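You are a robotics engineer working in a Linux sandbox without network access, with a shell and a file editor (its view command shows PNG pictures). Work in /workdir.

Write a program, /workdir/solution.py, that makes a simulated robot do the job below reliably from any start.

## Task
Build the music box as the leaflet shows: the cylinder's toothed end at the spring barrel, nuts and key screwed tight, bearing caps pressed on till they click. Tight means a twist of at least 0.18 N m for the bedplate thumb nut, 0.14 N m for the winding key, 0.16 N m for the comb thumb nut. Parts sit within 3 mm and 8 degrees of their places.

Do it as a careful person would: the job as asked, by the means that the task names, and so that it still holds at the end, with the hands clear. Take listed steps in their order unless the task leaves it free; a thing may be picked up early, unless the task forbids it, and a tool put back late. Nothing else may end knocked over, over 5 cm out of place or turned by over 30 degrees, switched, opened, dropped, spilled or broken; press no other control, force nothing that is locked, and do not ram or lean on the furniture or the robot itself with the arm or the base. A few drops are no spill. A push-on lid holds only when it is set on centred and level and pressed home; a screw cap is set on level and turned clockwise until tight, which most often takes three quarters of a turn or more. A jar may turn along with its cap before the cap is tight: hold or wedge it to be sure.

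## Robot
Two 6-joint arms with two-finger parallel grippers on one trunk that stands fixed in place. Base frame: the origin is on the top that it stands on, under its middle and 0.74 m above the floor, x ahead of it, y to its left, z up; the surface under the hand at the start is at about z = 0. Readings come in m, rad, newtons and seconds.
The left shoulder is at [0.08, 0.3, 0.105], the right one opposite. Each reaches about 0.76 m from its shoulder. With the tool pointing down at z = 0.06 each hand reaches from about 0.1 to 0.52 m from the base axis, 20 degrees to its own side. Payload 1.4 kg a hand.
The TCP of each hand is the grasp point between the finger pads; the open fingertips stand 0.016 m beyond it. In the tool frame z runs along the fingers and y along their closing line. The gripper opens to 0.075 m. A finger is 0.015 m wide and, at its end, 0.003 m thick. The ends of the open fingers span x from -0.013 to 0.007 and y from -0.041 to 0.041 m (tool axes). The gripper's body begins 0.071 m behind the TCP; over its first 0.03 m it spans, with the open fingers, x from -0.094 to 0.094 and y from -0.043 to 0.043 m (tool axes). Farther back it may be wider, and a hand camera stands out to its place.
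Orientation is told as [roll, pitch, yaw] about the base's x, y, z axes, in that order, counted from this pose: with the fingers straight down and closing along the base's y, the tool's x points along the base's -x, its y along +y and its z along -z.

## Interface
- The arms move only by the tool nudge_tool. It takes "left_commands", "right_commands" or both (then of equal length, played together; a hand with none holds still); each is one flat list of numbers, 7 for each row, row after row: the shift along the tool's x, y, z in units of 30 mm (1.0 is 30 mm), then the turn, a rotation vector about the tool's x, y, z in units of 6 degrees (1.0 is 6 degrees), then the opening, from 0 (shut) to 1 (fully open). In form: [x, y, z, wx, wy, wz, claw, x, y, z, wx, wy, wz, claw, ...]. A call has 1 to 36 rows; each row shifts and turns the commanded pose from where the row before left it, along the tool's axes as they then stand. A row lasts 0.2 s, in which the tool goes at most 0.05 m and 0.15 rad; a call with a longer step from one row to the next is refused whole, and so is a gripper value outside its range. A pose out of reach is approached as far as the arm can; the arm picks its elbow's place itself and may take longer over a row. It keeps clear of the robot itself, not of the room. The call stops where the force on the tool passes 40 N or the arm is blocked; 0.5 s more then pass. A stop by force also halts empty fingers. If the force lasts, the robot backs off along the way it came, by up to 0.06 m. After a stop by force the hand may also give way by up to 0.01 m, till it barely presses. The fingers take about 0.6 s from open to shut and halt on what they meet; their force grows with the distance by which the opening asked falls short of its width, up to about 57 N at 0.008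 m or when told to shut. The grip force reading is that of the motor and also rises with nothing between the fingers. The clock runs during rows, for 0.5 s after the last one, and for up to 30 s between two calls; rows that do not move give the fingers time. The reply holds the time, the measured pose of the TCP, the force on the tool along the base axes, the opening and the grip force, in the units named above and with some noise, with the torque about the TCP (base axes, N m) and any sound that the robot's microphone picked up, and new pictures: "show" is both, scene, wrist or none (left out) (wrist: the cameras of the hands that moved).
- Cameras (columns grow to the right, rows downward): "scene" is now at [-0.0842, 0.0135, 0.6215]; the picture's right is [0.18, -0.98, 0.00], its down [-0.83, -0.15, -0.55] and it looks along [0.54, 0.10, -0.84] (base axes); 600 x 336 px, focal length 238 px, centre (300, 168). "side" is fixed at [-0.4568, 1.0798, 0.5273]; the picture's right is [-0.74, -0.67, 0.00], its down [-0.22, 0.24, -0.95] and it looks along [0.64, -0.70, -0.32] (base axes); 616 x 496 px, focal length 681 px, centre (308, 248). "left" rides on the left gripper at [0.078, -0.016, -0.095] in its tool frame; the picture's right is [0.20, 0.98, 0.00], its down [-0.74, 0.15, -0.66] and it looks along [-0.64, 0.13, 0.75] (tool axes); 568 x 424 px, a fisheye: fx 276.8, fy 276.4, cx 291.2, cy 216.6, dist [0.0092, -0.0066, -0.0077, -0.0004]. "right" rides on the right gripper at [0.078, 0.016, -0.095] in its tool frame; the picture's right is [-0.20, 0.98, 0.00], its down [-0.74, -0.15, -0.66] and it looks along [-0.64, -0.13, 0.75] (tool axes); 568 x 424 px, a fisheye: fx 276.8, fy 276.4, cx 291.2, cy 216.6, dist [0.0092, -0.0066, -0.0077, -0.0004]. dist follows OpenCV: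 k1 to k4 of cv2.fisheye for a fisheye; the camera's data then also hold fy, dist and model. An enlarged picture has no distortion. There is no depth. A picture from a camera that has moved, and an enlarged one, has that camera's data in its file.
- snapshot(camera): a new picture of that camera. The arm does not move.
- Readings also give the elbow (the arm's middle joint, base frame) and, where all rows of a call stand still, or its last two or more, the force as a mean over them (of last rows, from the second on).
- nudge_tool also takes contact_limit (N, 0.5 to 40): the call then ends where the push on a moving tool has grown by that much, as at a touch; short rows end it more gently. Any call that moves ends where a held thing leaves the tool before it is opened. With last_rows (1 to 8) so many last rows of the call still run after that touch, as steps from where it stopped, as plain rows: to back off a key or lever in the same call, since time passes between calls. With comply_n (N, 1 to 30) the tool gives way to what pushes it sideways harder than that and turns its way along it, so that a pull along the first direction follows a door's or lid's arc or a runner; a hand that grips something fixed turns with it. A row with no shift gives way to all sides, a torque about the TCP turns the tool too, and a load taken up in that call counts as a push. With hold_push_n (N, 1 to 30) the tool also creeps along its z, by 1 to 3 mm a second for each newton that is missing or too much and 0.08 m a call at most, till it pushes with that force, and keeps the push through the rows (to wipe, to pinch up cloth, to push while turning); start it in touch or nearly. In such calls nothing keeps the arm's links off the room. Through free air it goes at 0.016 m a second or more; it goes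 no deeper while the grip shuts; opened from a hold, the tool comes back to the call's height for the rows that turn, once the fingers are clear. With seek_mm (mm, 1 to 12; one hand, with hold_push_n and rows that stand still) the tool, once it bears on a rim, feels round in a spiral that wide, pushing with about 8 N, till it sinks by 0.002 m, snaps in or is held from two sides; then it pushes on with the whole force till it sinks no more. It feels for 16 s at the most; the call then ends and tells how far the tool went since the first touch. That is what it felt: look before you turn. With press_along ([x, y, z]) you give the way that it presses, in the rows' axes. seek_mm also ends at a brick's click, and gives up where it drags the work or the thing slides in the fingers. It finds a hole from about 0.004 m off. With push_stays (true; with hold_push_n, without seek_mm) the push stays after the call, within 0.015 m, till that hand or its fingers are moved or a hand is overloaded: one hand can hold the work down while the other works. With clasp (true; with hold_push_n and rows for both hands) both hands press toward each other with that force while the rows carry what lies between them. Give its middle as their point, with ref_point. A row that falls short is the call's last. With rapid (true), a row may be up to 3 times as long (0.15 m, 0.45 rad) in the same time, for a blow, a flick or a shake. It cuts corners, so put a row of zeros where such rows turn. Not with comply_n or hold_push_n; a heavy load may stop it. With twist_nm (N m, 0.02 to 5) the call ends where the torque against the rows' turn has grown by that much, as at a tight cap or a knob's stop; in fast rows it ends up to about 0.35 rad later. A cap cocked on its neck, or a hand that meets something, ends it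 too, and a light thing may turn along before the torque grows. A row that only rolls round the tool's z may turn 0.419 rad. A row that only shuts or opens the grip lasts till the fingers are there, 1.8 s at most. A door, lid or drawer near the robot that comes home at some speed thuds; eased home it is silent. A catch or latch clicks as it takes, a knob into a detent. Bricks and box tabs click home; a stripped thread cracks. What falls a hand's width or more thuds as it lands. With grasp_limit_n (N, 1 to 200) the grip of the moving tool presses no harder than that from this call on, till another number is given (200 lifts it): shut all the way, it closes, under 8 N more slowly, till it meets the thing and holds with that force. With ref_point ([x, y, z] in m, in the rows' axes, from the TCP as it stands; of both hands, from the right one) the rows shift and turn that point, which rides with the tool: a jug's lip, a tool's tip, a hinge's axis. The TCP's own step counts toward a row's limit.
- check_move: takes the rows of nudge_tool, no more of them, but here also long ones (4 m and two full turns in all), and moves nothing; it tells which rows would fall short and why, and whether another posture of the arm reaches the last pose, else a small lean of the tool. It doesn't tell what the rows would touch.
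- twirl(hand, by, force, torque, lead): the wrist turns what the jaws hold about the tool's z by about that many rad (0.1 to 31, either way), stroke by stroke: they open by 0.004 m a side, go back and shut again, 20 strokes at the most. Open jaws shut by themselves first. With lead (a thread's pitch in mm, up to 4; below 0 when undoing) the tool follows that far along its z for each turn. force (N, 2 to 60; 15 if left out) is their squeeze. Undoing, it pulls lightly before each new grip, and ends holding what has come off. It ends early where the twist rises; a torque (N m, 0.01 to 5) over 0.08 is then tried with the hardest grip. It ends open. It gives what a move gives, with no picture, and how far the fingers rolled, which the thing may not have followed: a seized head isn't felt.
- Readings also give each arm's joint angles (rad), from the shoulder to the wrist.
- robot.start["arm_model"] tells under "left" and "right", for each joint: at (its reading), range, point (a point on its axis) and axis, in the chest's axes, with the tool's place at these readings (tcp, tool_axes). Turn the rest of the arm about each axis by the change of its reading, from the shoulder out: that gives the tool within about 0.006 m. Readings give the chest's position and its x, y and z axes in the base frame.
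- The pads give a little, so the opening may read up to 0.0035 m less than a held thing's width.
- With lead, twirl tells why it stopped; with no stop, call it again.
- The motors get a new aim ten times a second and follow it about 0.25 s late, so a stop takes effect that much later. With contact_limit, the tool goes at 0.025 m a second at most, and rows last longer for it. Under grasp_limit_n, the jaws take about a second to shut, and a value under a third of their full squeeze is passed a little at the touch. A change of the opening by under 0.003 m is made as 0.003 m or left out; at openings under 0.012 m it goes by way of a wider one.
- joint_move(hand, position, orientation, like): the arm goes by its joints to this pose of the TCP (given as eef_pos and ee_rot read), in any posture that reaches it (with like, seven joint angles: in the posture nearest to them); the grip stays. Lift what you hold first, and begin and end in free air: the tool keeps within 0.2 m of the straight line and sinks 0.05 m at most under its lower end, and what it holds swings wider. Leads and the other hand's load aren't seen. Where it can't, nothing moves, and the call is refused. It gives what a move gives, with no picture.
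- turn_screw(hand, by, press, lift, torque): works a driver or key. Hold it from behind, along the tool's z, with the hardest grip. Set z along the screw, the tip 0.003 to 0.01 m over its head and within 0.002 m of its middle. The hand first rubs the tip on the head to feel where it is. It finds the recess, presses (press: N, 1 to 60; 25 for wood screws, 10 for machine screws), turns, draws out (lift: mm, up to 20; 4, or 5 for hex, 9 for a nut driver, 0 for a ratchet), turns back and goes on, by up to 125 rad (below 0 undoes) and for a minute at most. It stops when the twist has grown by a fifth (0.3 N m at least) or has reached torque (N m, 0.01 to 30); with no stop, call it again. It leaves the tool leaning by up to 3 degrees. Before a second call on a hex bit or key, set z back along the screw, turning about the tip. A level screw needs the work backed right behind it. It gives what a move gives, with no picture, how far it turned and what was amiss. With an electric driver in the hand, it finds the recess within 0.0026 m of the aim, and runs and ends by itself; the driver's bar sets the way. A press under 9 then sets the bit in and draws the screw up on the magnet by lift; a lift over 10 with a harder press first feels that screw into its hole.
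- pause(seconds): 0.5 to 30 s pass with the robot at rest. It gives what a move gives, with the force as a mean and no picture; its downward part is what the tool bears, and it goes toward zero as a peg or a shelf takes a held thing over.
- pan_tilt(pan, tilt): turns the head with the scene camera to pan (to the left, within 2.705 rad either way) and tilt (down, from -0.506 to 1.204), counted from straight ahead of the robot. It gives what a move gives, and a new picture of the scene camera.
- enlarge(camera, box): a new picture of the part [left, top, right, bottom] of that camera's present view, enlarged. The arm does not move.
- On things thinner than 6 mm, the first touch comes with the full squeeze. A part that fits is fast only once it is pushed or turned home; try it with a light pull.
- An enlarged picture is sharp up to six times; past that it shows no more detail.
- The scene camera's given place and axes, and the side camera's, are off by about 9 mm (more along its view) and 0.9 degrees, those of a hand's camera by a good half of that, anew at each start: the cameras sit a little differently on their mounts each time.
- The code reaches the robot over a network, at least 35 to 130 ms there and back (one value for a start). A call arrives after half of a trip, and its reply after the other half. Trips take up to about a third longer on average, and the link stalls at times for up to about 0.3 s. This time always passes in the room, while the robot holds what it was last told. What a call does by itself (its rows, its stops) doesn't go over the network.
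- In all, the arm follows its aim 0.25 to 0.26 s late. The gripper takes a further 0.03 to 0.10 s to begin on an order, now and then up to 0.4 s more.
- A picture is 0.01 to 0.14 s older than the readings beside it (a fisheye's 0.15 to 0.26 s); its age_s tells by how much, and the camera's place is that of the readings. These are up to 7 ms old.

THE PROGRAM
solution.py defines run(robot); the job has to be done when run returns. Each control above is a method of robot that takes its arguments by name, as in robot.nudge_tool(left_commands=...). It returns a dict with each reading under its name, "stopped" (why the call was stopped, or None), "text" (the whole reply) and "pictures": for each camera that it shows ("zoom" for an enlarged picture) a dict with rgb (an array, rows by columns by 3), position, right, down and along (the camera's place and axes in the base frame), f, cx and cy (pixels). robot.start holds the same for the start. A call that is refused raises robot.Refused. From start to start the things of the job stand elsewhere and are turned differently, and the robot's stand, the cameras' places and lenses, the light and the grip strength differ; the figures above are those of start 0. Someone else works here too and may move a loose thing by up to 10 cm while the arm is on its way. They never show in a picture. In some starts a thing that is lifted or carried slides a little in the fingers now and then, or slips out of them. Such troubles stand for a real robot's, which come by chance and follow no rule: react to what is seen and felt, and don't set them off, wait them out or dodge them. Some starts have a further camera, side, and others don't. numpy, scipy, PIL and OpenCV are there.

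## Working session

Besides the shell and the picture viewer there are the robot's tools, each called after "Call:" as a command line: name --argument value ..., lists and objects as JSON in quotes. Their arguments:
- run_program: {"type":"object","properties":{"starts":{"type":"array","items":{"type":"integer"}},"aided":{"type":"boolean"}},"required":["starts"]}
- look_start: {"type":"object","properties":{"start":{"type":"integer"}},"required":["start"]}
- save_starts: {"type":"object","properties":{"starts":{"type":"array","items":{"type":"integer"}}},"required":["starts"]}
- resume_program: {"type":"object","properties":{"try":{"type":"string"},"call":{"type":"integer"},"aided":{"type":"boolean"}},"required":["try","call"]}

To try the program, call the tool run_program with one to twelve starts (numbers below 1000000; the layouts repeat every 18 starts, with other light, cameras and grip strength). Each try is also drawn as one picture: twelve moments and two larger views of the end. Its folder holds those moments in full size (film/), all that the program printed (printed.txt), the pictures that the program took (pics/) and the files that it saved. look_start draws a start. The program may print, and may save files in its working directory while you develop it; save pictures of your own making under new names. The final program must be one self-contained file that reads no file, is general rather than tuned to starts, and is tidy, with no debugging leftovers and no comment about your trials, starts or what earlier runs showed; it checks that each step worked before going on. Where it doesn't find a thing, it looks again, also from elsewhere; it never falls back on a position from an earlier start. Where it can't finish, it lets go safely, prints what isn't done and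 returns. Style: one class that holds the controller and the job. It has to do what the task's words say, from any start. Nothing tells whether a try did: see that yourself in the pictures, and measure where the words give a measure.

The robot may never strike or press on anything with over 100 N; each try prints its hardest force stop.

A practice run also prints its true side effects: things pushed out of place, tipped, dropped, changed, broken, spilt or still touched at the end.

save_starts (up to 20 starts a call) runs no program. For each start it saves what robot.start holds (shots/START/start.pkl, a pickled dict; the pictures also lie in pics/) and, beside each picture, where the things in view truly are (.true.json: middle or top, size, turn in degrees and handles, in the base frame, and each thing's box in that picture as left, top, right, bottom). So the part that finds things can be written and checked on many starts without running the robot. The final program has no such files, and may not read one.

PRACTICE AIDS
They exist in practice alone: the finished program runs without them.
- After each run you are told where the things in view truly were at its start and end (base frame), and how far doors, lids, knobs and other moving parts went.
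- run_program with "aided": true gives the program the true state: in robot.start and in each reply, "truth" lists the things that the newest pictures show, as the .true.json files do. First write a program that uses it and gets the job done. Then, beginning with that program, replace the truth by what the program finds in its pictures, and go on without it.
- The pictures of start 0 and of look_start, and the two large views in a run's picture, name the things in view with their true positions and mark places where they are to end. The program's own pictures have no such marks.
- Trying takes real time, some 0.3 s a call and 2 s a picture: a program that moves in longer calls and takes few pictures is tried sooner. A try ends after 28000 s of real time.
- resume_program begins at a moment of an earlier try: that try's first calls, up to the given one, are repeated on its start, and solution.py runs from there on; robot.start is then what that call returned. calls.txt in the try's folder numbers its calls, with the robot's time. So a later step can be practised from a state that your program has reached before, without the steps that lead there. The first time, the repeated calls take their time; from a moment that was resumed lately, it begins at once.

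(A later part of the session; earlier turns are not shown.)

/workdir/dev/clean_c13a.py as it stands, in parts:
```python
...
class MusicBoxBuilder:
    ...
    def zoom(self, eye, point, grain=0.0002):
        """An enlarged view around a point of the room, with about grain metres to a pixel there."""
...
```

Call:
run_program --starts '[3600,3601,3603,3604,3605,3608,3610,3611,3613,3615,3616,3635]'

```text
start 3600: the program ran to its end; ended at 1863 s after 1140 calls; force stops 0; side effects: none; picture: runs/052_start3600/film.png
truly, at the start (base frame, m): bedplate middle [0.457, 0.401, 0.026], turned -86.0 degrees; spring barrel middle [0.342, 0.457, 0.012], turned 11.0 degrees; pinned cylinder middle [0.459, -0.19, 0.018], turned -93.0 degrees; steel comb middle [0.356, -0.125, 0.006], turned 7.0 degrees; governor middle [0.434, -0.375, 0.024], turned -89.0 degrees; governor fan middle [0.361, -0.313, 0.007], turned 63.0 degrees; large bell middle [0.594, -0.176, 0.013], turned 179.0 degrees; middle bell middle [0.17, 0.104, 0.013], turned -142.0 degrees; small bell middle [0.293, -0.356, 0.013], turned -140.0 degrees; bedplate thumb nut middle [0.327, 0.279, 0.009], turned 177.0 degrees; bedplate thumb nut middle [0.256, 0.279, 0.009], turned -54.0 degrees; winding key middle [0.229, 0.213, 0.007], turned -20.0 degrees; bearing cap middle [0.244, 0.418, 0.008], turned -125.0 degrees; bearing cap middle [0.123, 0.358, 0.008], turned 119.0 degrees; comb thumb nut middle [0.262, -0.179, 0.009], turned -93.0 degrees; comb thumb nut middle [0.355, -0.227, 0.009], turned -150.0 degrees
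truly, at the end (base frame, m): bedplate middle [0.375, 0.079, 0.055], turned -90.0 degrees; spring barrel middle [0.402, 0.18, 0.046], turned -26.0 degrees; pinned cylinder middle [0.388, 0.08, 0.058], turned -90.0 degrees; steel comb middle [0.349, 0.08, 0.063], turned -90.0 degrees; governor middle [0.401, -0.021, 0.058], turned 0.0 degrees; governor fan middle [0.401, -0.021, 0.071], turned 0.0 degrees; large bell middle [0.462, 0.142, 0.088], turned -157.0 degrees; middle bell middle [0.462, 0.08, 0.088], turned -172.0 degrees; small bell middle [0.462, 0.023, 0.088], turned -67.0 degrees; bedplate thumb nut middle [0.338, 0.18, 0.043], turned -17.0 degrees; bedplate thumb nut middle [0.338, -0.02, 0.043], turned -161.0 degrees; winding key middle [0.402, 0.18, 0.073], turned 87.0 degrees; bearing cap middle [0.388, 0.145, 0.076], turned -91.0 degrees; bearing cap middle [0.388, 0.013, 0.076], turned -90.0 degrees; comb thumb nut middle [0.338, 0.116, 0.078], turned -42.0 degrees; comb thumb nut middle [0.338, 0.042, 0.078], turned -126.0 degrees
The music box is built.

start 3601: the program ran to its end; ended at 1650 s after 1010 calls; force stops 0; side effects: none; picture: runs/052_start3601/film.png
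truly, at the start (base frame, m): bedplate middle [0.47, 0.185, 0.026], turned -90.0 degrees; spring barrel middle [0.357, 0.214, 0.012], turned -37.0 degrees; pinned cylinder middle [0.602, -0.415, 0.018], turned 150.0 degrees; steel comb middle [0.379, -0.365, 0.006], turned -16.0 degrees; governor middle [0.4, -0.509, 0.024], turned 58.0 degrees; governor fan middle [0.399, -0.435, 0.007], turned -154.0 degrees; large bell middle [0.237, 0.03, 0.013], turned -16.0 degrees; middle bell middle [0.244, -0.421, 0.013], turned 1.0 degrees; small bell middle [0.255, -0.164, 0.013], turned -24.0 degrees; bedplate thumb nut middle [0.306, 0.08, 0.009], turned 108.0 degrees; bedplate thumb nut middle [0.269, 0.126, 0.009], turned 83.0 degrees; winding key middle [0.078, -0.01, 0.007], turned 98.0 degrees; bearing cap middle [0.2, 0.145, 0.008], turned 24.0 degrees; bearing cap middle [0.372, 0.316, 0.008], turned 85.0 degrees; comb thumb nut middle [0.455, -0.431, 0.009], turned 52.0 degrees; comb thumb nut middle [0.536, -0.512, 0.009], turned 25.0 degrees
truly, at the end (base frame, m): bedplate middle [0.374, -0.119, 0.055], turned -90.0 degrees; spring barrel middle [0.401, -0.017, 0.046], turned 143.0 degrees; pinned cylinder middle [0.387, -0.12, 0.058], turned -90.0 degrees; steel comb middle [0.347, -0.12, 0.063], turned -90.0 degrees; governor middle [0.4, -0.219, 0.058], turned 90.0 degrees; governor fan middle [0.4, -0.219, 0.071], turned 90.0 degrees; large bell middle [0.462, -0.058, 0.088], turned 80.0 degrees; middle bell middle [0.463, -0.12, 0.088], turned 112.0 degrees; small bell middle [0.462, -0.176, 0.088], turned -92.0 degrees; bedplate thumb nut middle [0.338, -0.02, 0.043], turned 81.0 degrees; bedplate thumb nut middle [0.338, -0.22, 0.043], turned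 55.0 degrees; winding key middle [0.401, -0.018, 0.073], turned 60.0 degrees; bearing cap middle [0.387, -0.053, 0.076], turned 88.0 degrees; bearing cap middle [0.387, -0.185, 0.076], turned -89.0 degrees; comb thumb nut middle [0.337, -0.082, 0.078], turned 73.0 degrees; comb thumb nut middle [0.337, -0.156, 0.078], turned 133.0 degrees
The music box is built.

start 3603: the program ran to its end; ended at 1538 s after 1043 calls; force stops 0; side effects: none; picture: runs/052_start3603/film.png
truly, at the start (base frame, m): bedplate middle [0.478, 0.664, 0.026], turned 85.0 degrees; spring barrel middle [0.34, 0.728, 0.012], turned 69.0 degrees; pinned cylinder middle [0.491, -0.028, 0.018], turned -92.0 degrees; steel comb middle [0.418, 0.039, 0.006], turned 101.0 degrees; governor middle [0.354, 0.057, 0.024], turned -127.0 degrees; governor fan middle [0.394, -0.17, 0.007], turned -153.0 degrees; large bell middle [0.172, 0.257, 0.013], turned 174.0 degrees; middle bell middle [0.661, -0.065, 0.013], turned 33.0 degrees; small bell middle [0.226, 0.035, 0.013], turned -111.0 degrees; bedplate thumb nut middle [0.309, 0.554, 0.009], turned 13.0 degrees; bedplate thumb nut middle [0.292, 0.492, 0.009], turned 7.0 degrees; winding key middle [0.229, 0.52, 0.007], turned -142.0 degrees; bearing cap middle [0.196, 0.446, 0.008], turned -113.0 degrees; bearing cap middle [0.252, 0.632, 0.008], turned -126.0 degrees; comb thumb nut middle [0.297, -0.048, 0.009], turned -22.0 degrees; comb thumb nut middle [0.495, -0.156, 0.009], turned 173.0 degrees
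truly, at the end (base frame, m): bedplate middle [0.374, 0.28, 0.055], turned -90.0 degrees; spring barrel middle [0.401, 0.382, 0.046], turned 17.0 degrees; pinned cylinder middle [0.388, 0.281, 0.058], turned -90.0 degrees; steel comb middle [0.347, 0.281, 0.063], turned -90.0 degrees; governor middle [0.402, 0.18, 0.058], turned 90.0 degrees; governor fan middle [0.402, 0.18, 0.071], turned 60.0 degrees; large bell middle [0.462, 0.342, 0.088], turned 16.0 degrees; middle bell middle [0.463, 0.28, 0.088], turned 86.0 degrees; small bell middle [0.462, 0.224, 0.088], turned -73.0 degrees; bedplate thumb nut middle [0.338, 0.18, 0.043], turned 87.0 degrees; bedplate thumb nut middle [0.338, 0.38, 0.043], turned -24.0 degrees; winding key middle [0.401, 0.381, 0.073], turned -119.0 degrees; bearing cap middle [0.387, 0.346, 0.076], turned 90.0 degrees; bearing cap middle [0.387, 0.214, 0.076], turned -90.0 degrees; comb thumb nut middle [0.337, 0.317, 0.078], turned -178.0 degrees; comb thumb nut middle [0.337, 0.243, 0.078], turned 64.0 degrees
The music box is built.

start 3604: the program ran to its end; ended at 1516 s after 1028 calls; force stops 0; side effects: none; picture: runs/052_start3604/film.png
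truly, at the start (base frame, m): bedplate middle [0.467, 0.581, 0.026], turned -93.0 degrees; spring barrel middle [0.34, 0.71, 0.012], turned 172.0 degrees; pinned cylinder middle [0.627, 0.029, 0.018], turned 6.0 degrees; steel comb middle [0.532, -0.145, 0.006], turned 158.0 degrees; governor middle [0.319, -0.239, 0.024], turned 167.0 degrees; governor fan middle [0.202, -0.037, 0.007], turned 0.0 degrees; large bell middle [0.333, -0.073, 0.013], turned -72.0 degrees; middle bell middle [0.208, 0.141, 0.013], turned -28.0 degrees; small bell middle [0.25, -0.08, 0.013], turned 10.0 degrees; bedplate thumb nut middle [0.321, 0.531, 0.009], turned -115.0 degrees; bedplate thumb nut middle [0.261, 0.541, 0.009], turned 6.0 degrees; winding key middle [0.174, 0.393, 0.007], turned 48.0 degrees; bearing cap middle [0.253, 0.591, 0.008], turned -111.0 degrees; bearing cap middle [0.233, 0.649, 0.008], turned -39.0 degrees; comb thumb nut middle [0.374, 0.066, 0.009], turned -120.0 degrees; comb thumb nut middle [0.446, -0.224, 0.009], turned 46.0 degrees
truly, at the end (base frame, m): bedplate middle [0.376, 0.281, 0.055], turned -90.0 degrees; spring barrel middle [0.403, 0.381, 0.046], turned -22.0 degrees; pinned cylinder middle [0.388, 0.28, 0.058], turned -90.0 degrees; steel comb middle [0.349, 0.281, 0.063], turned -90.0 degrees; governor middle [0.402, 0.18, 0.058], turned -90.0 degrees; governor fan middle [0.402, 0.181, 0.071], turned 91.0 degrees; large bell middle [0.462, 0.343, 0.088], turned -23.0 degrees; middle bell middle [0.461, 0.28, 0.088], turned -42.0 degrees; small bell middle [0.462, 0.224, 0.088], turned 55.0 degrees; bedplate thumb nut middle [0.337, 0.38, 0.043], turned 34.0 degrees; bedplate thumb nut middle [0.338, 0.18, 0.043], turned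 -88.0 degrees; winding key middle [0.402, 0.382, 0.073], turned 107.0 degrees; bearing cap middle [0.388, 0.347, 0.076], turned 92.0 degrees; bearing cap middle [0.389, 0.215, 0.076], turned 90.0 degrees; comb thumb nut middle [0.338, 0.317, 0.078], turned 106.0 degrees; comb thumb nut middle [0.339, 0.243, 0.078], turned 124.0 degrees
The music box is built.

start 3605: the program ran to its end; ended at 1318 s after 877 calls; force stops 0; side effects: none; picture: runs/052_start3605/film.png
truly, at the start (base frame, m): bedplate middle [0.456, 0.663, 0.026], turned -85.0 degrees; spring barrel middle [0.31, 0.808, 0.012], turned -128.0 degrees; pinned cylinder middle [0.5, 0.035, 0.018], turned -146.0 degrees; steel comb middle [0.551, -0.145, 0.006], turned 139.0 degrees; governor middle [0.382, 0.086, 0.024], turned 85.0 degrees; governor fan middle [0.357, -0.183, 0.007], turned -60.0 degrees; large bell middle [0.22, 0.057, 0.013], turned 143.0 degrees; middle bell middle [0.291, -0.033, 0.013], turned -125.0 degrees; small bell middle [0.193, 0.142, 0.013], turned 93.0 degrees; bedplate thumb nut middle [0.349, 0.563, 0.009], turned 118.0 degrees; bedplate thumb nut middle [0.336, 0.514, 0.009], turned 174.0 degrees; winding key middle [0.23, 0.535, 0.007], turned 124.0 degrees; bearing cap middle [0.1, 0.527, 0.008], turned 93.0 degrees; bearing cap middle [0.227, 0.708, 0.008], turned -100.0 degrees; comb thumb nut middle [0.307, 0.057, 0.009], turned 30.0 degrees; comb thumb nut middle [0.441, -0.053, 0.009], turned 64.0 degrees
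truly, at the end (base frame, m): bedplate middle [0.376, 0.331, 0.055], turned -90.0 degrees; spring barrel middle [0.402, 0.432, 0.046], turned -113.0 degrees; pinned cylinder middle [0.389, 0.332, 0.058], turned -90.0 degrees; steel comb middle [0.349, 0.331, 0.063], turned -89.0 degrees; governor middle [0.403, 0.23, 0.058], turned 90.0 degrees; governor fan middle [0.404, 0.23, 0.071], turned 1.0 degrees; large bell middle [0.462, 0.392, 0.088], turned -157.0 degrees; middle bell middle [0.462, 0.33, 0.088], turned -80.0 degrees; small bell middle [0.463, 0.274, 0.088], turned 78.0 degrees; bedplate thumb nut middle [0.338, 0.23, 0.043], turned 60.0 degrees; bedplate thumb nut middle [0.338, 0.43, 0.043], turned -177.0 degrees; winding key middle [0.402, 0.432, 0.073], turned 64.0 degrees; bearing cap middle [0.388, 0.397, 0.076], turned -91.0 degrees; bearing cap middle [0.389, 0.265, 0.076], turned -88.0 degrees; comb thumb nut middle [0.339, 0.368, 0.078], turned 62.0 degrees; comb thumb nut middle [0.339, 0.294, 0.078], turned 122.0 degrees
The music box is built.

start 3608: the program ran to its end; ended at 1472 s after 982 calls; force stops 0; side effects: none; picture: runs/052_start3608/film.png
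truly, at the start (base frame, m): bedplate middle [0.383, 0.711, 0.026], turned 93.0 degrees; spring barrel middle [0.181, 0.799, 0.012], turned -66.0 degrees; pinned cylinder middle [0.377, 0.07, 0.018], turned -80.0 degrees; steel comb middle [0.537, -0.026, 0.006], turned -51.0 degrees; governor middle [0.147, 0.265, 0.024], turned -101.0 degrees; governor fan middle [0.238, -0.134, 0.007], turned -123.0 degrees; large bell middle [0.294, -0.033, 0.013], turned 14.0 degrees; middle bell middle [0.233, 0.123, 0.013], turned 78.0 degrees; small bell middle [0.296, 0.036, 0.013], turned -18.0 degrees; bedplate thumb nut middle [0.33, 0.519, 0.009], turned -120.0 degrees; bedplate thumb nut middle [0.283, 0.63, 0.009], turned 68.0 degrees; winding key middle [-0.007, 0.459, 0.007], turned 8.0 degrees; bearing cap middle [0.117, 0.495, 0.008], turned 137.0 degrees; bearing cap middle [0.24, 0.759, 0.008], turned 17.0 degrees; comb thumb nut middle [0.444, -0.004, 0.009], turned 73.0 degrees; comb thumb nut middle [0.245, -0.184, 0.009], turned 73.0 degrees
truly, at the end (base frame, m): bedplate middle [0.276, 0.331, 0.055], turned -90.0 degrees; spring barrel middle [0.303, 0.432, 0.046], turned -154.0 degrees; pinned cylinder middle [0.289, 0.331, 0.058], turned -90.0 degrees; steel comb middle [0.25, 0.331, 0.063], turned -90.0 degrees; governor middle [0.303, 0.231, 0.058], turned -90.0 degrees; governor fan middle [0.302, 0.231, 0.071], turned 2.0 degrees; large bell middle [0.362, 0.392, 0.088], turned 83.0 degrees; middle bell middle [0.362, 0.33, 0.088], turned 94.0 degrees; small bell middle [0.362, 0.274, 0.088], turned 26.0 degrees; bedplate thumb nut middle [0.239, 0.43, 0.043], turned 162.0 degrees; bedplate thumb nut middle [0.238, 0.23, 0.043], turned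 23.0 degrees; winding key middle [0.304, 0.432, 0.073], turned 105.0 degrees; bearing cap middle [0.289, 0.397, 0.076], turned -90.0 degrees; bearing cap middle [0.289, 0.265, 0.076], turned -89.0 degrees; comb thumb nut middle [0.239, 0.368, 0.078], turned -116.0 degrees; comb thumb nut middle [0.239, 0.294, 0.078], turned 173.0 degrees
The music box is built.

start 3610: the program ran to its end; ended at 1608 s after 1017 calls; force stops 0; side effects: none; picture: runs/052_start3610/film.png
truly, at the start (base frame, m): bedplate middle [0.42, 0.235, 0.026], turned -90.0 degrees; spring barrel middle [0.237, 0.283, 0.012], turned -107.0 degrees; pinned cylinder middle [0.387, -0.27, 0.018], turned 11.0 degrees; steel comb middle [0.567, -0.518, 0.006], turned -130.0 degrees; governor middle [0.254, -0.254, 0.024], turned 174.0 degrees; governor fan middle [0.316, -0.346, 0.007], turned 149.0 degrees; large bell middle [0.111, -0.148, 0.013], turned -29.0 degrees; middle bell middle [0.355, -0.453, 0.013], turned 106.0 degrees; small bell middle [0.183, -0.319, 0.013], turned 101.0 degrees; bedplate thumb nut middle [0.314, 0.153, 0.009], turned -11.0 degrees; bedplate thumb nut middle [0.313, 0.245, 0.009], turned -92.0 degrees; winding key middle [0.167, 0.089, 0.007], turned 45.0 degrees; bearing cap middle [0.267, 0.148, 0.008], turned 20.0 degrees; bearing cap middle [0.153, 0.21, 0.008], turned 117.0 degrees; comb thumb nut middle [0.464, -0.38, 0.009], turned 18.0 degrees; comb thumb nut middle [0.13, -0.436, 0.009], turned -96.0 degrees
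truly, at the end (base frame, m): bedplate middle [0.324, -0.069, 0.055], turned -90.0 degrees; spring barrel middle [0.351, 0.032, 0.046], turned -83.0 degrees; pinned cylinder middle [0.337, -0.07, 0.058], turned -90.0 degrees; steel comb middle [0.297, -0.069, 0.063], turned -90.0 degrees; governor middle [0.35, -0.17, 0.058], turned 0.0 degrees; governor fan middle [0.35, -0.17, 0.071], turned 90.0 degrees; large bell middle [0.412, -0.008, 0.088], turned 27.0 degrees; middle bell middle [0.412, -0.07, 0.088], turned 150.0 degrees; small bell middle [0.412, -0.126, 0.088], turned 85.0 degrees; bedplate thumb nut middle [0.288, 0.03, 0.043], turned -52.0 degrees; bedplate thumb nut middle [0.288, -0.17, 0.043], turned -170.0 degrees; winding key middle [0.351, 0.032, 0.073], turned -120.0 degrees; bearing cap middle [0.337, -0.003, 0.076], turned -91.0 degrees; bearing cap middle [0.337, -0.135, 0.076], turned 91.0 degrees; comb thumb nut middle [0.287, -0.032, 0.078], turned 64.0 degrees; comb thumb nut middle [0.287, -0.106, 0.078], turned -9.0 degrees
The music box is built.

start 3611: the program ran to its end; ended at 1402 s after 978 calls; force stops 0; side effects: none; picture: runs/052_start3611/film.png
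truly, at the start (base frame, m): bedplate middle [0.47, 0.485, 0.026], turned -90.0 degrees; spring barrel middle [0.338, 0.59, 0.012], turned -177.0 degrees; pinned cylinder middle [0.487, -0.116, 0.018], turned -99.0 degrees; steel comb middle [0.389, -0.32, 0.006], turned -98.0 degrees; governor middle [0.286, -0.016, 0.024], turned 61.0 degrees; governor fan middle [0.502, -0.007, 0.007], turned 132.0 degrees; large bell middle [0.198, -0.185, 0.013], turned 132.0 degrees; middle bell middle [0.217, -0.072, 0.013], turned 42.0 degrees; small bell middle [0.409, -0.181, 0.013], turned 21.0 degrees; bedplate thumb nut middle [0.362, 0.406, 0.009], turned -132.0 degrees; bedplate thumb nut middle [0.306, 0.395, 0.009], turned 73.0 degrees; winding key middle [0.193, 0.324, 0.007], turned 169.0 degrees; bearing cap middle [0.262, 0.487, 0.008], turned 133.0 degrees; bearing cap middle [0.219, 0.442, 0.008], turned -180.0 degrees; comb thumb nut middle [0.362, -0.008, 0.009], turned 0.0 degrees; comb thumb nut middle [0.286, -0.121, 0.009], turned 71.0 degrees
truly, at the end (base frame, m): bedplate middle [0.375, 0.181, 0.055], turned -90.0 degrees; spring barrel middle [0.401, 0.281, 0.046], turned -39.0 degrees; pinned cylinder middle [0.387, 0.181, 0.058], turned -90.0 degrees; steel comb middle [0.347, 0.181, 0.063], turned -90.0 degrees; governor middle [0.401, 0.08, 0.058], turned 90.0 degrees; governor fan middle [0.401, 0.079, 0.071], turned -180.0 degrees; large bell middle [0.462, 0.243, 0.088], turned -173.0 degrees; middle bell middle [0.462, 0.18, 0.088], turned 94.0 degrees; small bell middle [0.462, 0.124, 0.088], turned 38.0 degrees; bedplate thumb nut middle [0.338, 0.08, 0.043], turned 142.0 degrees; bedplate thumb nut middle [0.338, 0.28, 0.043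], turned 29.0 degrees; winding key middle [0.401, 0.282, 0.073], turned -92.0 degrees; bearing cap middle [0.387, 0.247, 0.076], turned 89.0 degrees; bearing cap middle [0.388, 0.115, 0.076], turned 89.0 degrees; comb thumb nut middle [0.337, 0.218, 0.078], turned 46.0 degrees; comb thumb nut middle [0.338, 0.144, 0.078], turned 81.0 degrees
The music box is built.

start 3613: the program ran to its end; ended at 1766 s after 1161 calls; force stops 0; side effects: none; picture: runs/052_start3613/film.png
truly, at the start (base frame, m): bedplate middle [0.47, 0.385, 0.026], turned -90.0 degrees; spring barrel middle [0.325, 0.488, 0.012], turned -151.0 degrees; pinned cylinder middle [0.495, -0.203, 0.018], turned -83.0 degrees; steel comb middle [0.388, -0.162, 0.006], turned -110.0 degrees; governor middle [0.208, -0.264, 0.024], turned 76.0 degrees; governor fan middle [0.156, 0.028, 0.007], turned -105.0 degrees; large bell middle [0.313, -0.282, 0.013], turned -112.0 degrees; middle bell middle [0.593, -0.409, 0.013], turned -107.0 degrees; small bell middle [0.228, 0.009, 0.013], turned 158.0 degrees; bedplate thumb nut middle [0.358, 0.271, 0.009], turned 93.0 degrees; bedplate thumb nut middle [0.291, 0.421, 0.009], turned -2.0 degrees; winding key middle [0.269, 0.277, 0.007], turned -102.0 degrees; bearing cap middle [0.216, 0.346, 0.008], turned -38.0 degrees; bearing cap middle [0.171, 0.442, 0.008], turned -92.0 degrees; comb thumb nut middle [0.411, -0.312, 0.009], turned 144.0 degrees; comb thumb nut middle [0.409, -0.422, 0.009], turned 104.0 degrees
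truly, at the end (base frame, m): bedplate middle [0.374, 0.079, 0.055], turned -90.0 degrees; spring barrel middle [0.402, 0.18, 0.046], turned -42.0 degrees; pinned cylinder middle [0.387, 0.08, 0.058], turned -90.0 degrees; steel comb middle [0.347, 0.08, 0.063], turned -90.0 degrees; governor middle [0.402, -0.021, 0.058], turned 90.0 degrees; governor fan middle [0.402, -0.021, 0.071], turned -166.0 degrees; large bell middle [0.462, 0.142, 0.088], turned -37.0 degrees; middle bell middle [0.462, 0.081, 0.088], turned -46.0 degrees; small bell middle [0.463, 0.024, 0.088], turned -173.0 degrees; bedplate thumb nut middle [0.338, 0.18, 0.043], turned 65.0 degrees; bedplate thumb nut middle [0.338, -0.02, 0.043], turned 72.0 degrees; winding key middle [0.402, 0.18, 0.073], turned 77.0 degrees; bearing cap middle [0.387, 0.013, 0.076], turned -90.0 degrees; bearing cap middle [0.387, 0.145, 0.076], turned 88.0 degrees; comb thumb nut middle [0.337, 0.116, 0.078], turned 174.0 degrees; comb thumb nut middle [0.337, 0.042, 0.078], turned 14.0 degrees
The music box is built.

start 3615: the program ran to its end; ended at 1511 s after 990 calls; force stops 1, the hardest at 40 N; side effects: none; picture: runs/052_start3615/film.png
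truly, at the start (base frame, m): bedplate middle [0.524, 0.659, 0.026], turned 67.0 degrees; spring barrel middle [0.288, 0.628, 0.012], turned -107.0 degrees; pinned cylinder middle [0.488, 0.018, 0.018], turned 4.0 degrees; steel comb middle [0.228, -0.116, 0.006], turned 108.0 degrees; governor middle [0.302, -0.111, 0.024], turned 72.0 degrees; governor fan middle [0.112, 0.018, 0.007], turned 33.0 degrees; large bell middle [0.232, 0.42, 0.013], turned -175.0 degrees; middle bell middle [0.365, 0.024, 0.013], turned -5.0 degrees; small bell middle [0.268, 0.058, 0.013], turned 22.0 degrees; bedplate thumb nut middle [0.349, 0.476, 0.009], turned 86.0 degrees; bedplate thumb nut middle [0.357, 0.569, 0.009], turned -97.0 degrees; winding key middle [0.14, 0.507, 0.007], turned 119.0 degrees; bearing cap middle [0.261, 0.521, 0.008], turned 93.0 degrees; bearing cap middle [0.351, 0.699, 0.008], turned 149.0 degrees; comb thumb nut middle [0.437, -0.057, 0.009], turned 176.0 degrees; comb thumb nut middle [0.48, -0.156, 0.009], turned 92.0 degrees
truly, at the end (base frame, m): bedplate middle [0.375, 0.279, 0.055], turned -90.0 degrees; spring barrel middle [0.402, 0.38, 0.046], turned -159.0 degrees; pinned cylinder middle [0.387, 0.279, 0.058], turned -90.0 degrees; steel comb middle [0.348, 0.279, 0.063], turned -90.0 degrees; governor middle [0.401, 0.178, 0.058], turned 0.0 degrees; governor fan middle [0.402, 0.178, 0.071], turned -135.0 degrees; large bell middle [0.461, 0.342, 0.088], turned 103.0 degrees; middle bell middle [0.462, 0.28, 0.088], turned 18.0 degrees; small bell middle [0.461, 0.224, 0.088], turned 53.0 degrees; bedplate thumb nut middle [0.338, 0.38, 0.043], turned -124.0 degrees; bedplate thumb nut middle [0.338, 0.18, 0.043], turned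 -172.0 degrees; winding key middle [0.403, 0.379, 0.073], turned -76.0 degrees; bearing cap middle [0.388, 0.345, 0.076], turned -91.0 degrees; bearing cap middle [0.388, 0.213, 0.076], turned 89.0 degrees; comb thumb nut middle [0.338, 0.316, 0.078], turned -17.0 degrees; comb thumb nut middle [0.338, 0.242, 0.078], turned 90.0 degrees
The music box is built.

start 3616: the program ran to its end; ended at 1596 s after 1071 calls; force stops 0; side effects: none; picture: runs/052_start3616/film.png
truly, at the start (base frame, m): bedplate middle [0.37, 0.535, 0.026], turned -90.0 degrees; spring barrel middle [0.23, 0.582, 0.012], turned -142.0 degrees; pinned cylinder middle [0.384, -0.006, 0.018], turned -74.0 degrees; steel comb middle [0.247, -0.003, 0.006], turned 172.0 degrees; governor middle [0.16, -0.235, 0.024], turned 57.0 degrees; governor fan middle [0.295, -0.247, 0.007], turned -54.0 degrees; large bell middle [0.097, 0.068, 0.013], turned -30.0 degrees; middle bell middle [0.429, -0.171, 0.013], turned 140.0 degrees; small bell middle [0.12, -0.082, 0.013], turned -48.0 degrees; bedplate thumb nut middle [0.262, 0.441, 0.009], turned 2.0 degrees; bedplate thumb nut middle [0.163, 0.458, 0.009], turned -96.0 degrees; winding key middle [0.132, 0.372, 0.007], turned -8.0 degrees; bearing cap middle [0.027, 0.456, 0.008], turned -63.0 degrees; bearing cap middle [0.228, 0.701, 0.008], turned -103.0 degrees; comb thumb nut middle [0.341, -0.173, 0.009], turned 57.0 degrees; comb thumb nut middle [0.315, -0.116, 0.009], turned 87.0 degrees
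truly, at the end (base frame, m): bedplate middle [0.274, 0.23, 0.055], turned -90.0 degrees; spring barrel middle [0.3, 0.331, 0.046], turned 135.0 degrees; pinned cylinder middle [0.286, 0.231, 0.058], turned -90.0 degrees; steel comb middle [0.247, 0.231, 0.063], turned -90.0 degrees; governor middle [0.301, 0.129, 0.058], turned 90.0 degrees; governor fan middle [0.301, 0.13, 0.071], turned 0.0 degrees; large bell middle [0.36, 0.292, 0.088], turned 19.0 degrees; middle bell middle [0.361, 0.23, 0.088], turned -174.0 degrees; small bell middle [0.361, 0.174, 0.088], turned 28.0 degrees; bedplate thumb nut middle [0.236, 0.329, 0.043], turned 68.0 degrees; bedplate thumb nut middle [0.237, 0.129, 0.043], turned -70.0 degrees; winding key middle [0.3, 0.331, 0.073], turned 61.0 degrees; bearing cap middle [0.287, 0.164, 0.076], turned -90.0 degrees; bearing cap middle [0.286, 0.296, 0.076], turned 90.0 degrees; comb thumb nut middle [0.237, 0.193, 0.078], turned -56.0 degrees; comb thumb nut middle [0.237, 0.267, 0.078], turned -126.0 degrees
The music box is built.

start 3635: the program ran to its end; ended at 1303 s after 892 calls; force stops 0; side effects: none; picture: runs/052_start3635/film.png
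truly, at the start (base frame, m): bedplate middle [0.453, 0.679, 0.026], turned -101.0 degrees; spring barrel middle [0.131, 0.602, 0.012], turned -154.0 degrees; pinned cylinder middle [0.391, 0.026, 0.018], turned -77.0 degrees; steel comb middle [0.085, 0.141, 0.006], turned -45.0 degrees; governor middle [0.219, 0.038, 0.024], turned -22.0 degrees; governor fan middle [0.206, -0.047, 0.007], turned 179.0 degrees; large bell middle [0.119, -0.037, 0.013], turned 146.0 degrees; middle bell middle [0.372, -0.174, 0.013], turned -40.0 degrees; small bell middle [0.296, -0.069, 0.013], turned -24.0 degrees; bedplate thumb nut middle [0.381, 0.472, 0.009], turned 129.0 degrees; bedplate thumb nut middle [0.301, 0.605, 0.009], turned -114.0 degrees; winding key middle [0.098, 0.457, 0.007], turned -157.0 degrees; bearing cap middle [0.262, 0.656, 0.008], turned -173.0 degrees; bearing cap middle [0.102, 0.726, 0.008], turned -151.0 degrees; comb thumb nut middle [0.197, -0.094, 0.009], turned -120.0 degrees; comb thumb nut middle [0.259, -0.165, 0.009], turned 146.0 degrees
truly, at the end (base frame, m): bedplate middle [0.274, 0.281, 0.055], turned -90.0 degrees; spring barrel middle [0.302, 0.382, 0.046], turned -92.0 degrees; pinned cylinder middle [0.288, 0.282, 0.058], turned -90.0 degrees; steel comb middle [0.247, 0.281, 0.063], turned -90.0 degrees; governor middle [0.3, 0.18, 0.058], turned 0.0 degrees; governor fan middle [0.3, 0.181, 0.071], turned 90.0 degrees; large bell middle [0.362, 0.342, 0.088], turned -88.0 degrees; middle bell middle [0.362, 0.28, 0.088], turned 18.0 degrees; small bell middle [0.361, 0.224, 0.088], turned 9.0 degrees; bedplate thumb nut middle [0.238, 0.38, 0.043], turned -127.0 degrees; bedplate thumb nut middle [0.237, 0.18, 0.043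], turned -4.0 degrees; winding key middle [0.302, 0.382, 0.073], turned 89.0 degrees; bearing cap middle [0.288, 0.347, 0.076], turned 91.0 degrees; bearing cap middle [0.287, 0.215, 0.076], turned 90.0 degrees; comb thumb nut middle [0.238, 0.318, 0.078], turned -137.0 degrees; comb thumb nut middle [0.237, 0.244, 0.078], turned 176.0 degrees
The music box is built.
```

```bash
cd /workdir; ls runs/052_start3615 runs/052_start3615/film; ls runs/052_start3615/pics | wc -l; ls runs/052_start3615/pics | tail -4; sed -n '100,104p' runs/052_start3615/calls.txt | cut -c1-400; grep -c . runs/052_start3615/calls.txt; grep -n -i "stop\|heard" runs/052_start3615/calls.txt | cut -c1-200 | head
```

```text
runs/052_start3615:
calls.txt
film
film.png
pics
printed.txt
solution.py

runs/052_start3615/film:
00_0s.png
01_42s.png
02_88s.png
03_150s.png
04_245s.png
05_351s.png
06_545s.png
07_709s.png
08_879s.png
09_1102s.png
10_1287s.png
11_1511s.png
906
992_left.json
992_left.png
993_zoom.json
993_zoom.png
100 92.0 s enlarge
101 97.0 s nudge_tool
102 97.8 s joint_move
103 101.2 s nudge_tool
104 101.2 s enlarge
990
```

View /workdir/runs/052_start3615/film.png

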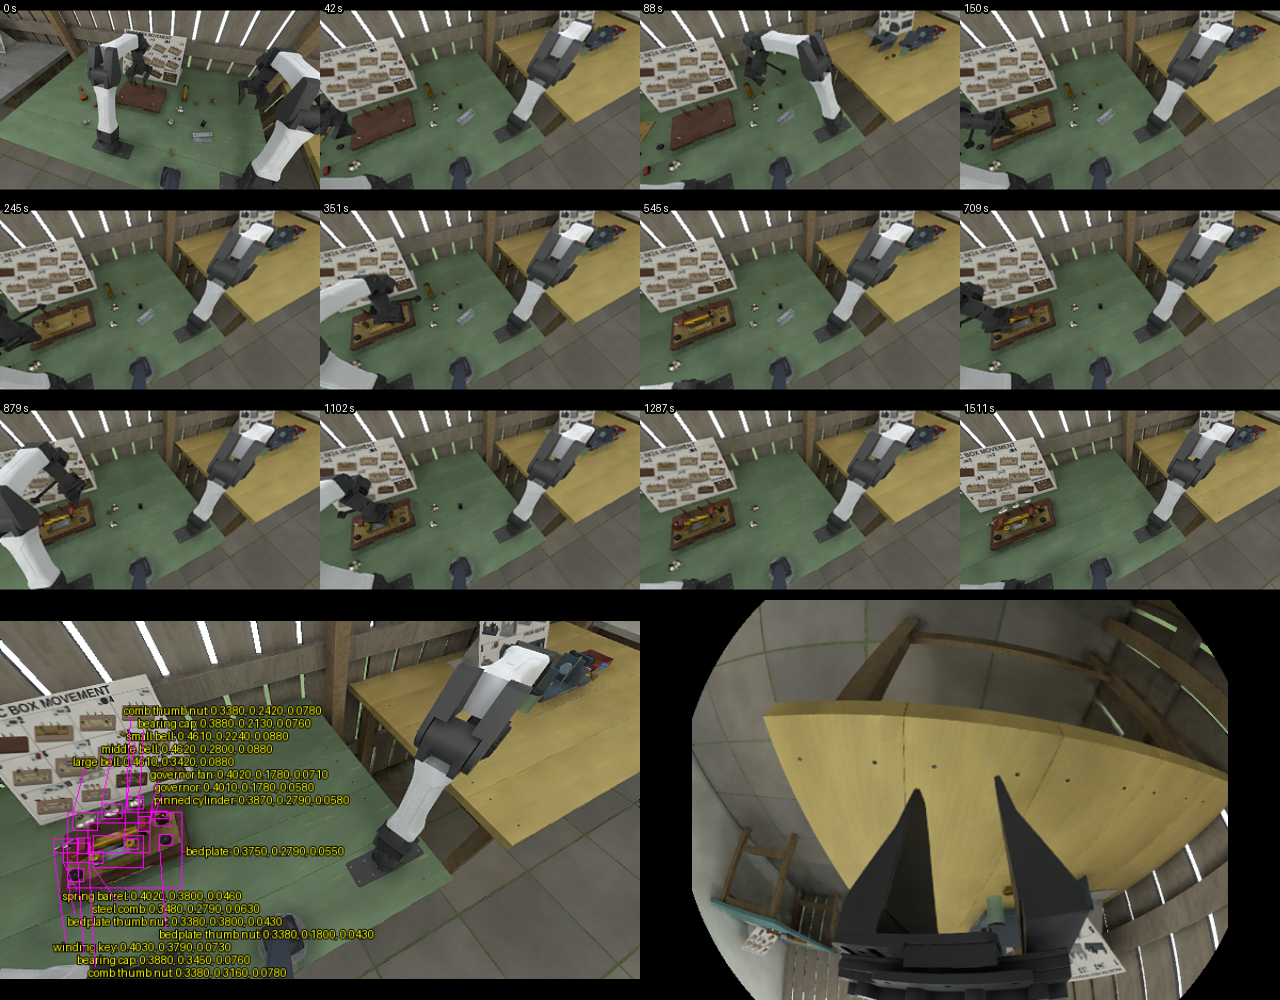

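```bash
cd /workdir; for d in runs/052_start*; do echo "$d snap: $(grep snapshot $d/calls.txt | awk '{printf "%s(%ds) ",$1,$2}') pan: $(grep pan_tilt $d/calls.txt | awk '$1>60{printf "%s ",$1}')"; done; cat runs/052_start3615/pics/993_zoom.json | head -c 600; ls runs/052_start3615/pics | sort -n | head -20 | tr '\n' ' '
```

```text
runs/052_start3600 snap:  pan: 
runs/052_start3601 snap:  pan: 
runs/052_start3603 snap:  pan: 
runs/052_start3604 snap:  pan: 
runs/052_start3605 snap:  pan: 
runs/052_start3608 snap:  pan: 
runs/052_start3610 snap:  pan: 
runs/052_start3611 snap: 503(667s)  pan: 505 
runs/052_start3613 snap: 499(703s)  pan: 
runs/052_start3615 snap: 556(859s)  pan: 
runs/052_start3616 snap:  pan: 757 762 791 796 800 838 
runs/052_start3635 snap:  pan: 152 
{"position": [0.3695, 0.3264, 0.2173], "right": [-0.2291, 0.9701, -0.0809], "down": [0.6051, 0.207, 0.7688], "along": [0.7624, 0.1271, -0.6344], "f": 853.3, "cx": 258.1, "cy": 465.4, "age_s": 0.18}000_left.json 000_left.png 000_right.json 000_right.png 000_scene.json 000_scene.png 000_side.json 000_side.png 010_scene.json 010_scene.png 011_zoom.json 011_zoom.png 012_zoom.json 012_zoom.png 013_zoom.json 013_zoom.png 015_zoom.json 015_zoom.png 016_zoom.json 016_zoom.png 
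```

```bash
cd /workdir; cat > dev/strip.py <<'E'
import sys,glob,cv2,numpy as np,os
rows=[]
for a in sys.argv[1:]:
    run,rng=a.split(':'); lo,hi=map(int,rng.split('-')[:2]); kinds=('left','right')
    fs=[f for f in sorted(glob.glob('/workdir/runs/%s/pics/*.png'%run),key=lambda f:int(os.path.basename(f).split('_')[0])) if lo<=int(os.path.basename(f).split('_')[0])<=hi and f[:-4].endswith(kinds)]
    fs=[fs[int(i)] for i in np.linspace(0,len(fs)-1,min(6,len(fs)))]
    ims=[]
    for f in fs:
        im=cv2.resize(cv2.imread(f)[:380,60:510],(260,220),interpolation=cv2.INTER_AREA); cv2.putText(im,run[-4:]+' '+os.path.basename(f)[:-4],(3,14),0,0.45,(0,255,255),1); ims.append(im)
    rows.append(np.hstack(ims+[np.zeros((220,260,3),np.uint8)]*(6-len(ims))))
cv2.imwrite('/workdir/dev/m1.png',np.vstack(rows))
E
python3 dev/strip.py 052_start3611:494-518 052_start3613:490-512 052_start3615:546-570 052_start3635:135-172; sed -n '548,566p' runs/052_start3615/calls.txt | tr '\n' ';'
```

```text
548 850.8 s nudge_tool;549 851.8 s nudge_tool;550 852.7 s nudge_tool;551 853.9 s nudge_tool;552 855.8 s nudge_tool;553 855.9 s enlarge;554 859.0 s nudge_tool;555 859.8 s joint_move;556 859.8 s snapshot;557 860.9 s nudge_tool;558 861.5 s enlarge;559 861.6 s enlarge;560 861.7 s enlarge;561 862.2 s enlarge;562 862.3 s enlarge;563 862.7 s enlarge;564 863.1 s enlarge;565 879.0 s nudge_tool;566 879.1 s enlarge;
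```

View /workdir/dev/m1.png

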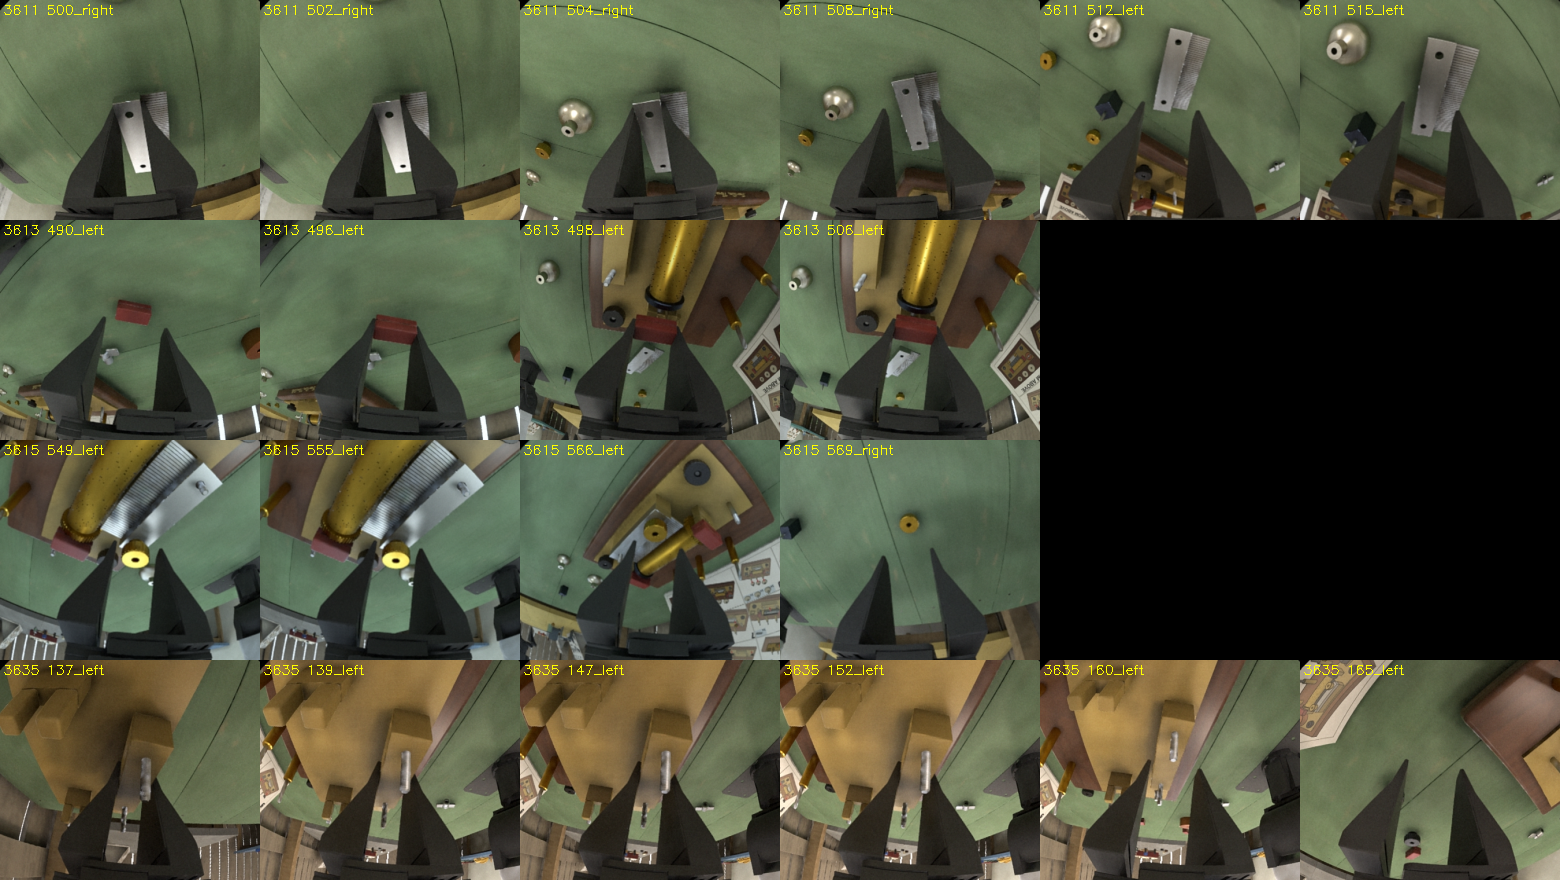

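```bash
cd /workdir; for s in 3611 3635 3616 3615 3613; do d=runs/052_start$s; echo "$s scene pics: $(ls $d/pics | grep scene.png | sort -n | tr '\n' ' ') | pans: $(grep pan_tilt $d/calls.txt | awk '{printf "%s ",$1}') | last: $(ls $d/pics | sort -n | tail -1) $(tail -1 $d/calls.txt)"; done; d=runs/052_start3615; grep -c enlarge $d/calls.txt; ls $d/pics | grep -c zoom.png; sed -n 1,14p $d/calls.txt | tr '\n' ';'; awk '{print $4}' $d/calls.txt | sort | uniq -c
```

```text
3611 scene pics: 000_scene.png 011_scene.png 027_scene.png 552_scene.png  | pans: 9 23 505  | last: 1037_zoom.png 978 1401.8 s nudge_tool
3635 scene pics: 000_scene.png 011_scene.png 028_scene.png 174_scene.png  | pans: 9 24 152  | last: 949_zoom.png 892 1303.1 s nudge_tool
3616 scene pics: 000_scene.png 011_scene.png 024_scene.png 816_scene.png 821_scene.png 850_scene.png 855_scene.png 859_scene.png 897_scene.png  | pans: 9 20 757 762 791 796 800 838  | last: 1133_zoom.png 1071 1595.6 s nudge_tool
3615 scene pics: 000_scene.png 010_scene.png 024_scene.png  | pans: 9 21  | last: 1050_zoom.png 990 1511.1 s nudge_tool
3613 scene pics: 000_scene.png 011_scene.png 028_scene.png  | pans: 9 24  | last: 1225_zoom.png 1161 1765.5 s nudge_tool
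265
265
1 1.0 s joint_move;2 2.1 s nudge_tool;3 2.9 s joint_move;4 4.0 s nudge_tool;5 4.8 s joint_move;6 7.6 s nudge_tool;7 8.4 s joint_move;8 11.1 s nudge_tool;9 12.3 s pan_tilt;10 16.6 s enlarge;11 17.2 s enlarge;12 17.9 s enlarge;13 18.6 s enlarge;14 19.3 s enlarge;    265 enlarge
     19 joint_move
    703 nudge_tool
      2 pan_tilt
      1 snapshot
```

```bash
cd /workdir; python3 - <<'E'
s=open('dev/strip.py').read()
s=s.replace("kinds=('left','right')","""kinds=('left','right')
    d='/workdir/runs/'+run; en=[int(l.split()[0]) for l in open(d+'/calls.txt') if 'enlarge' in l]; zs=sorted(int(os.path.basename(f).split('_')[0]) for f in glob.glob(d+'/pics/*zoom.png'))
    lo,hi=[int(np.interp(x,en,zs)) for x in (lo,hi)]""")
open('dev/strip.py','w').write(s)
E
python3 dev/strip.py 052_start3611:496-522 052_start3613:490-512 052_start3615:546-570 052_start3635:138-172 052_start3616:745-790 052_start3616:790-850
```

```text
(no output)
```

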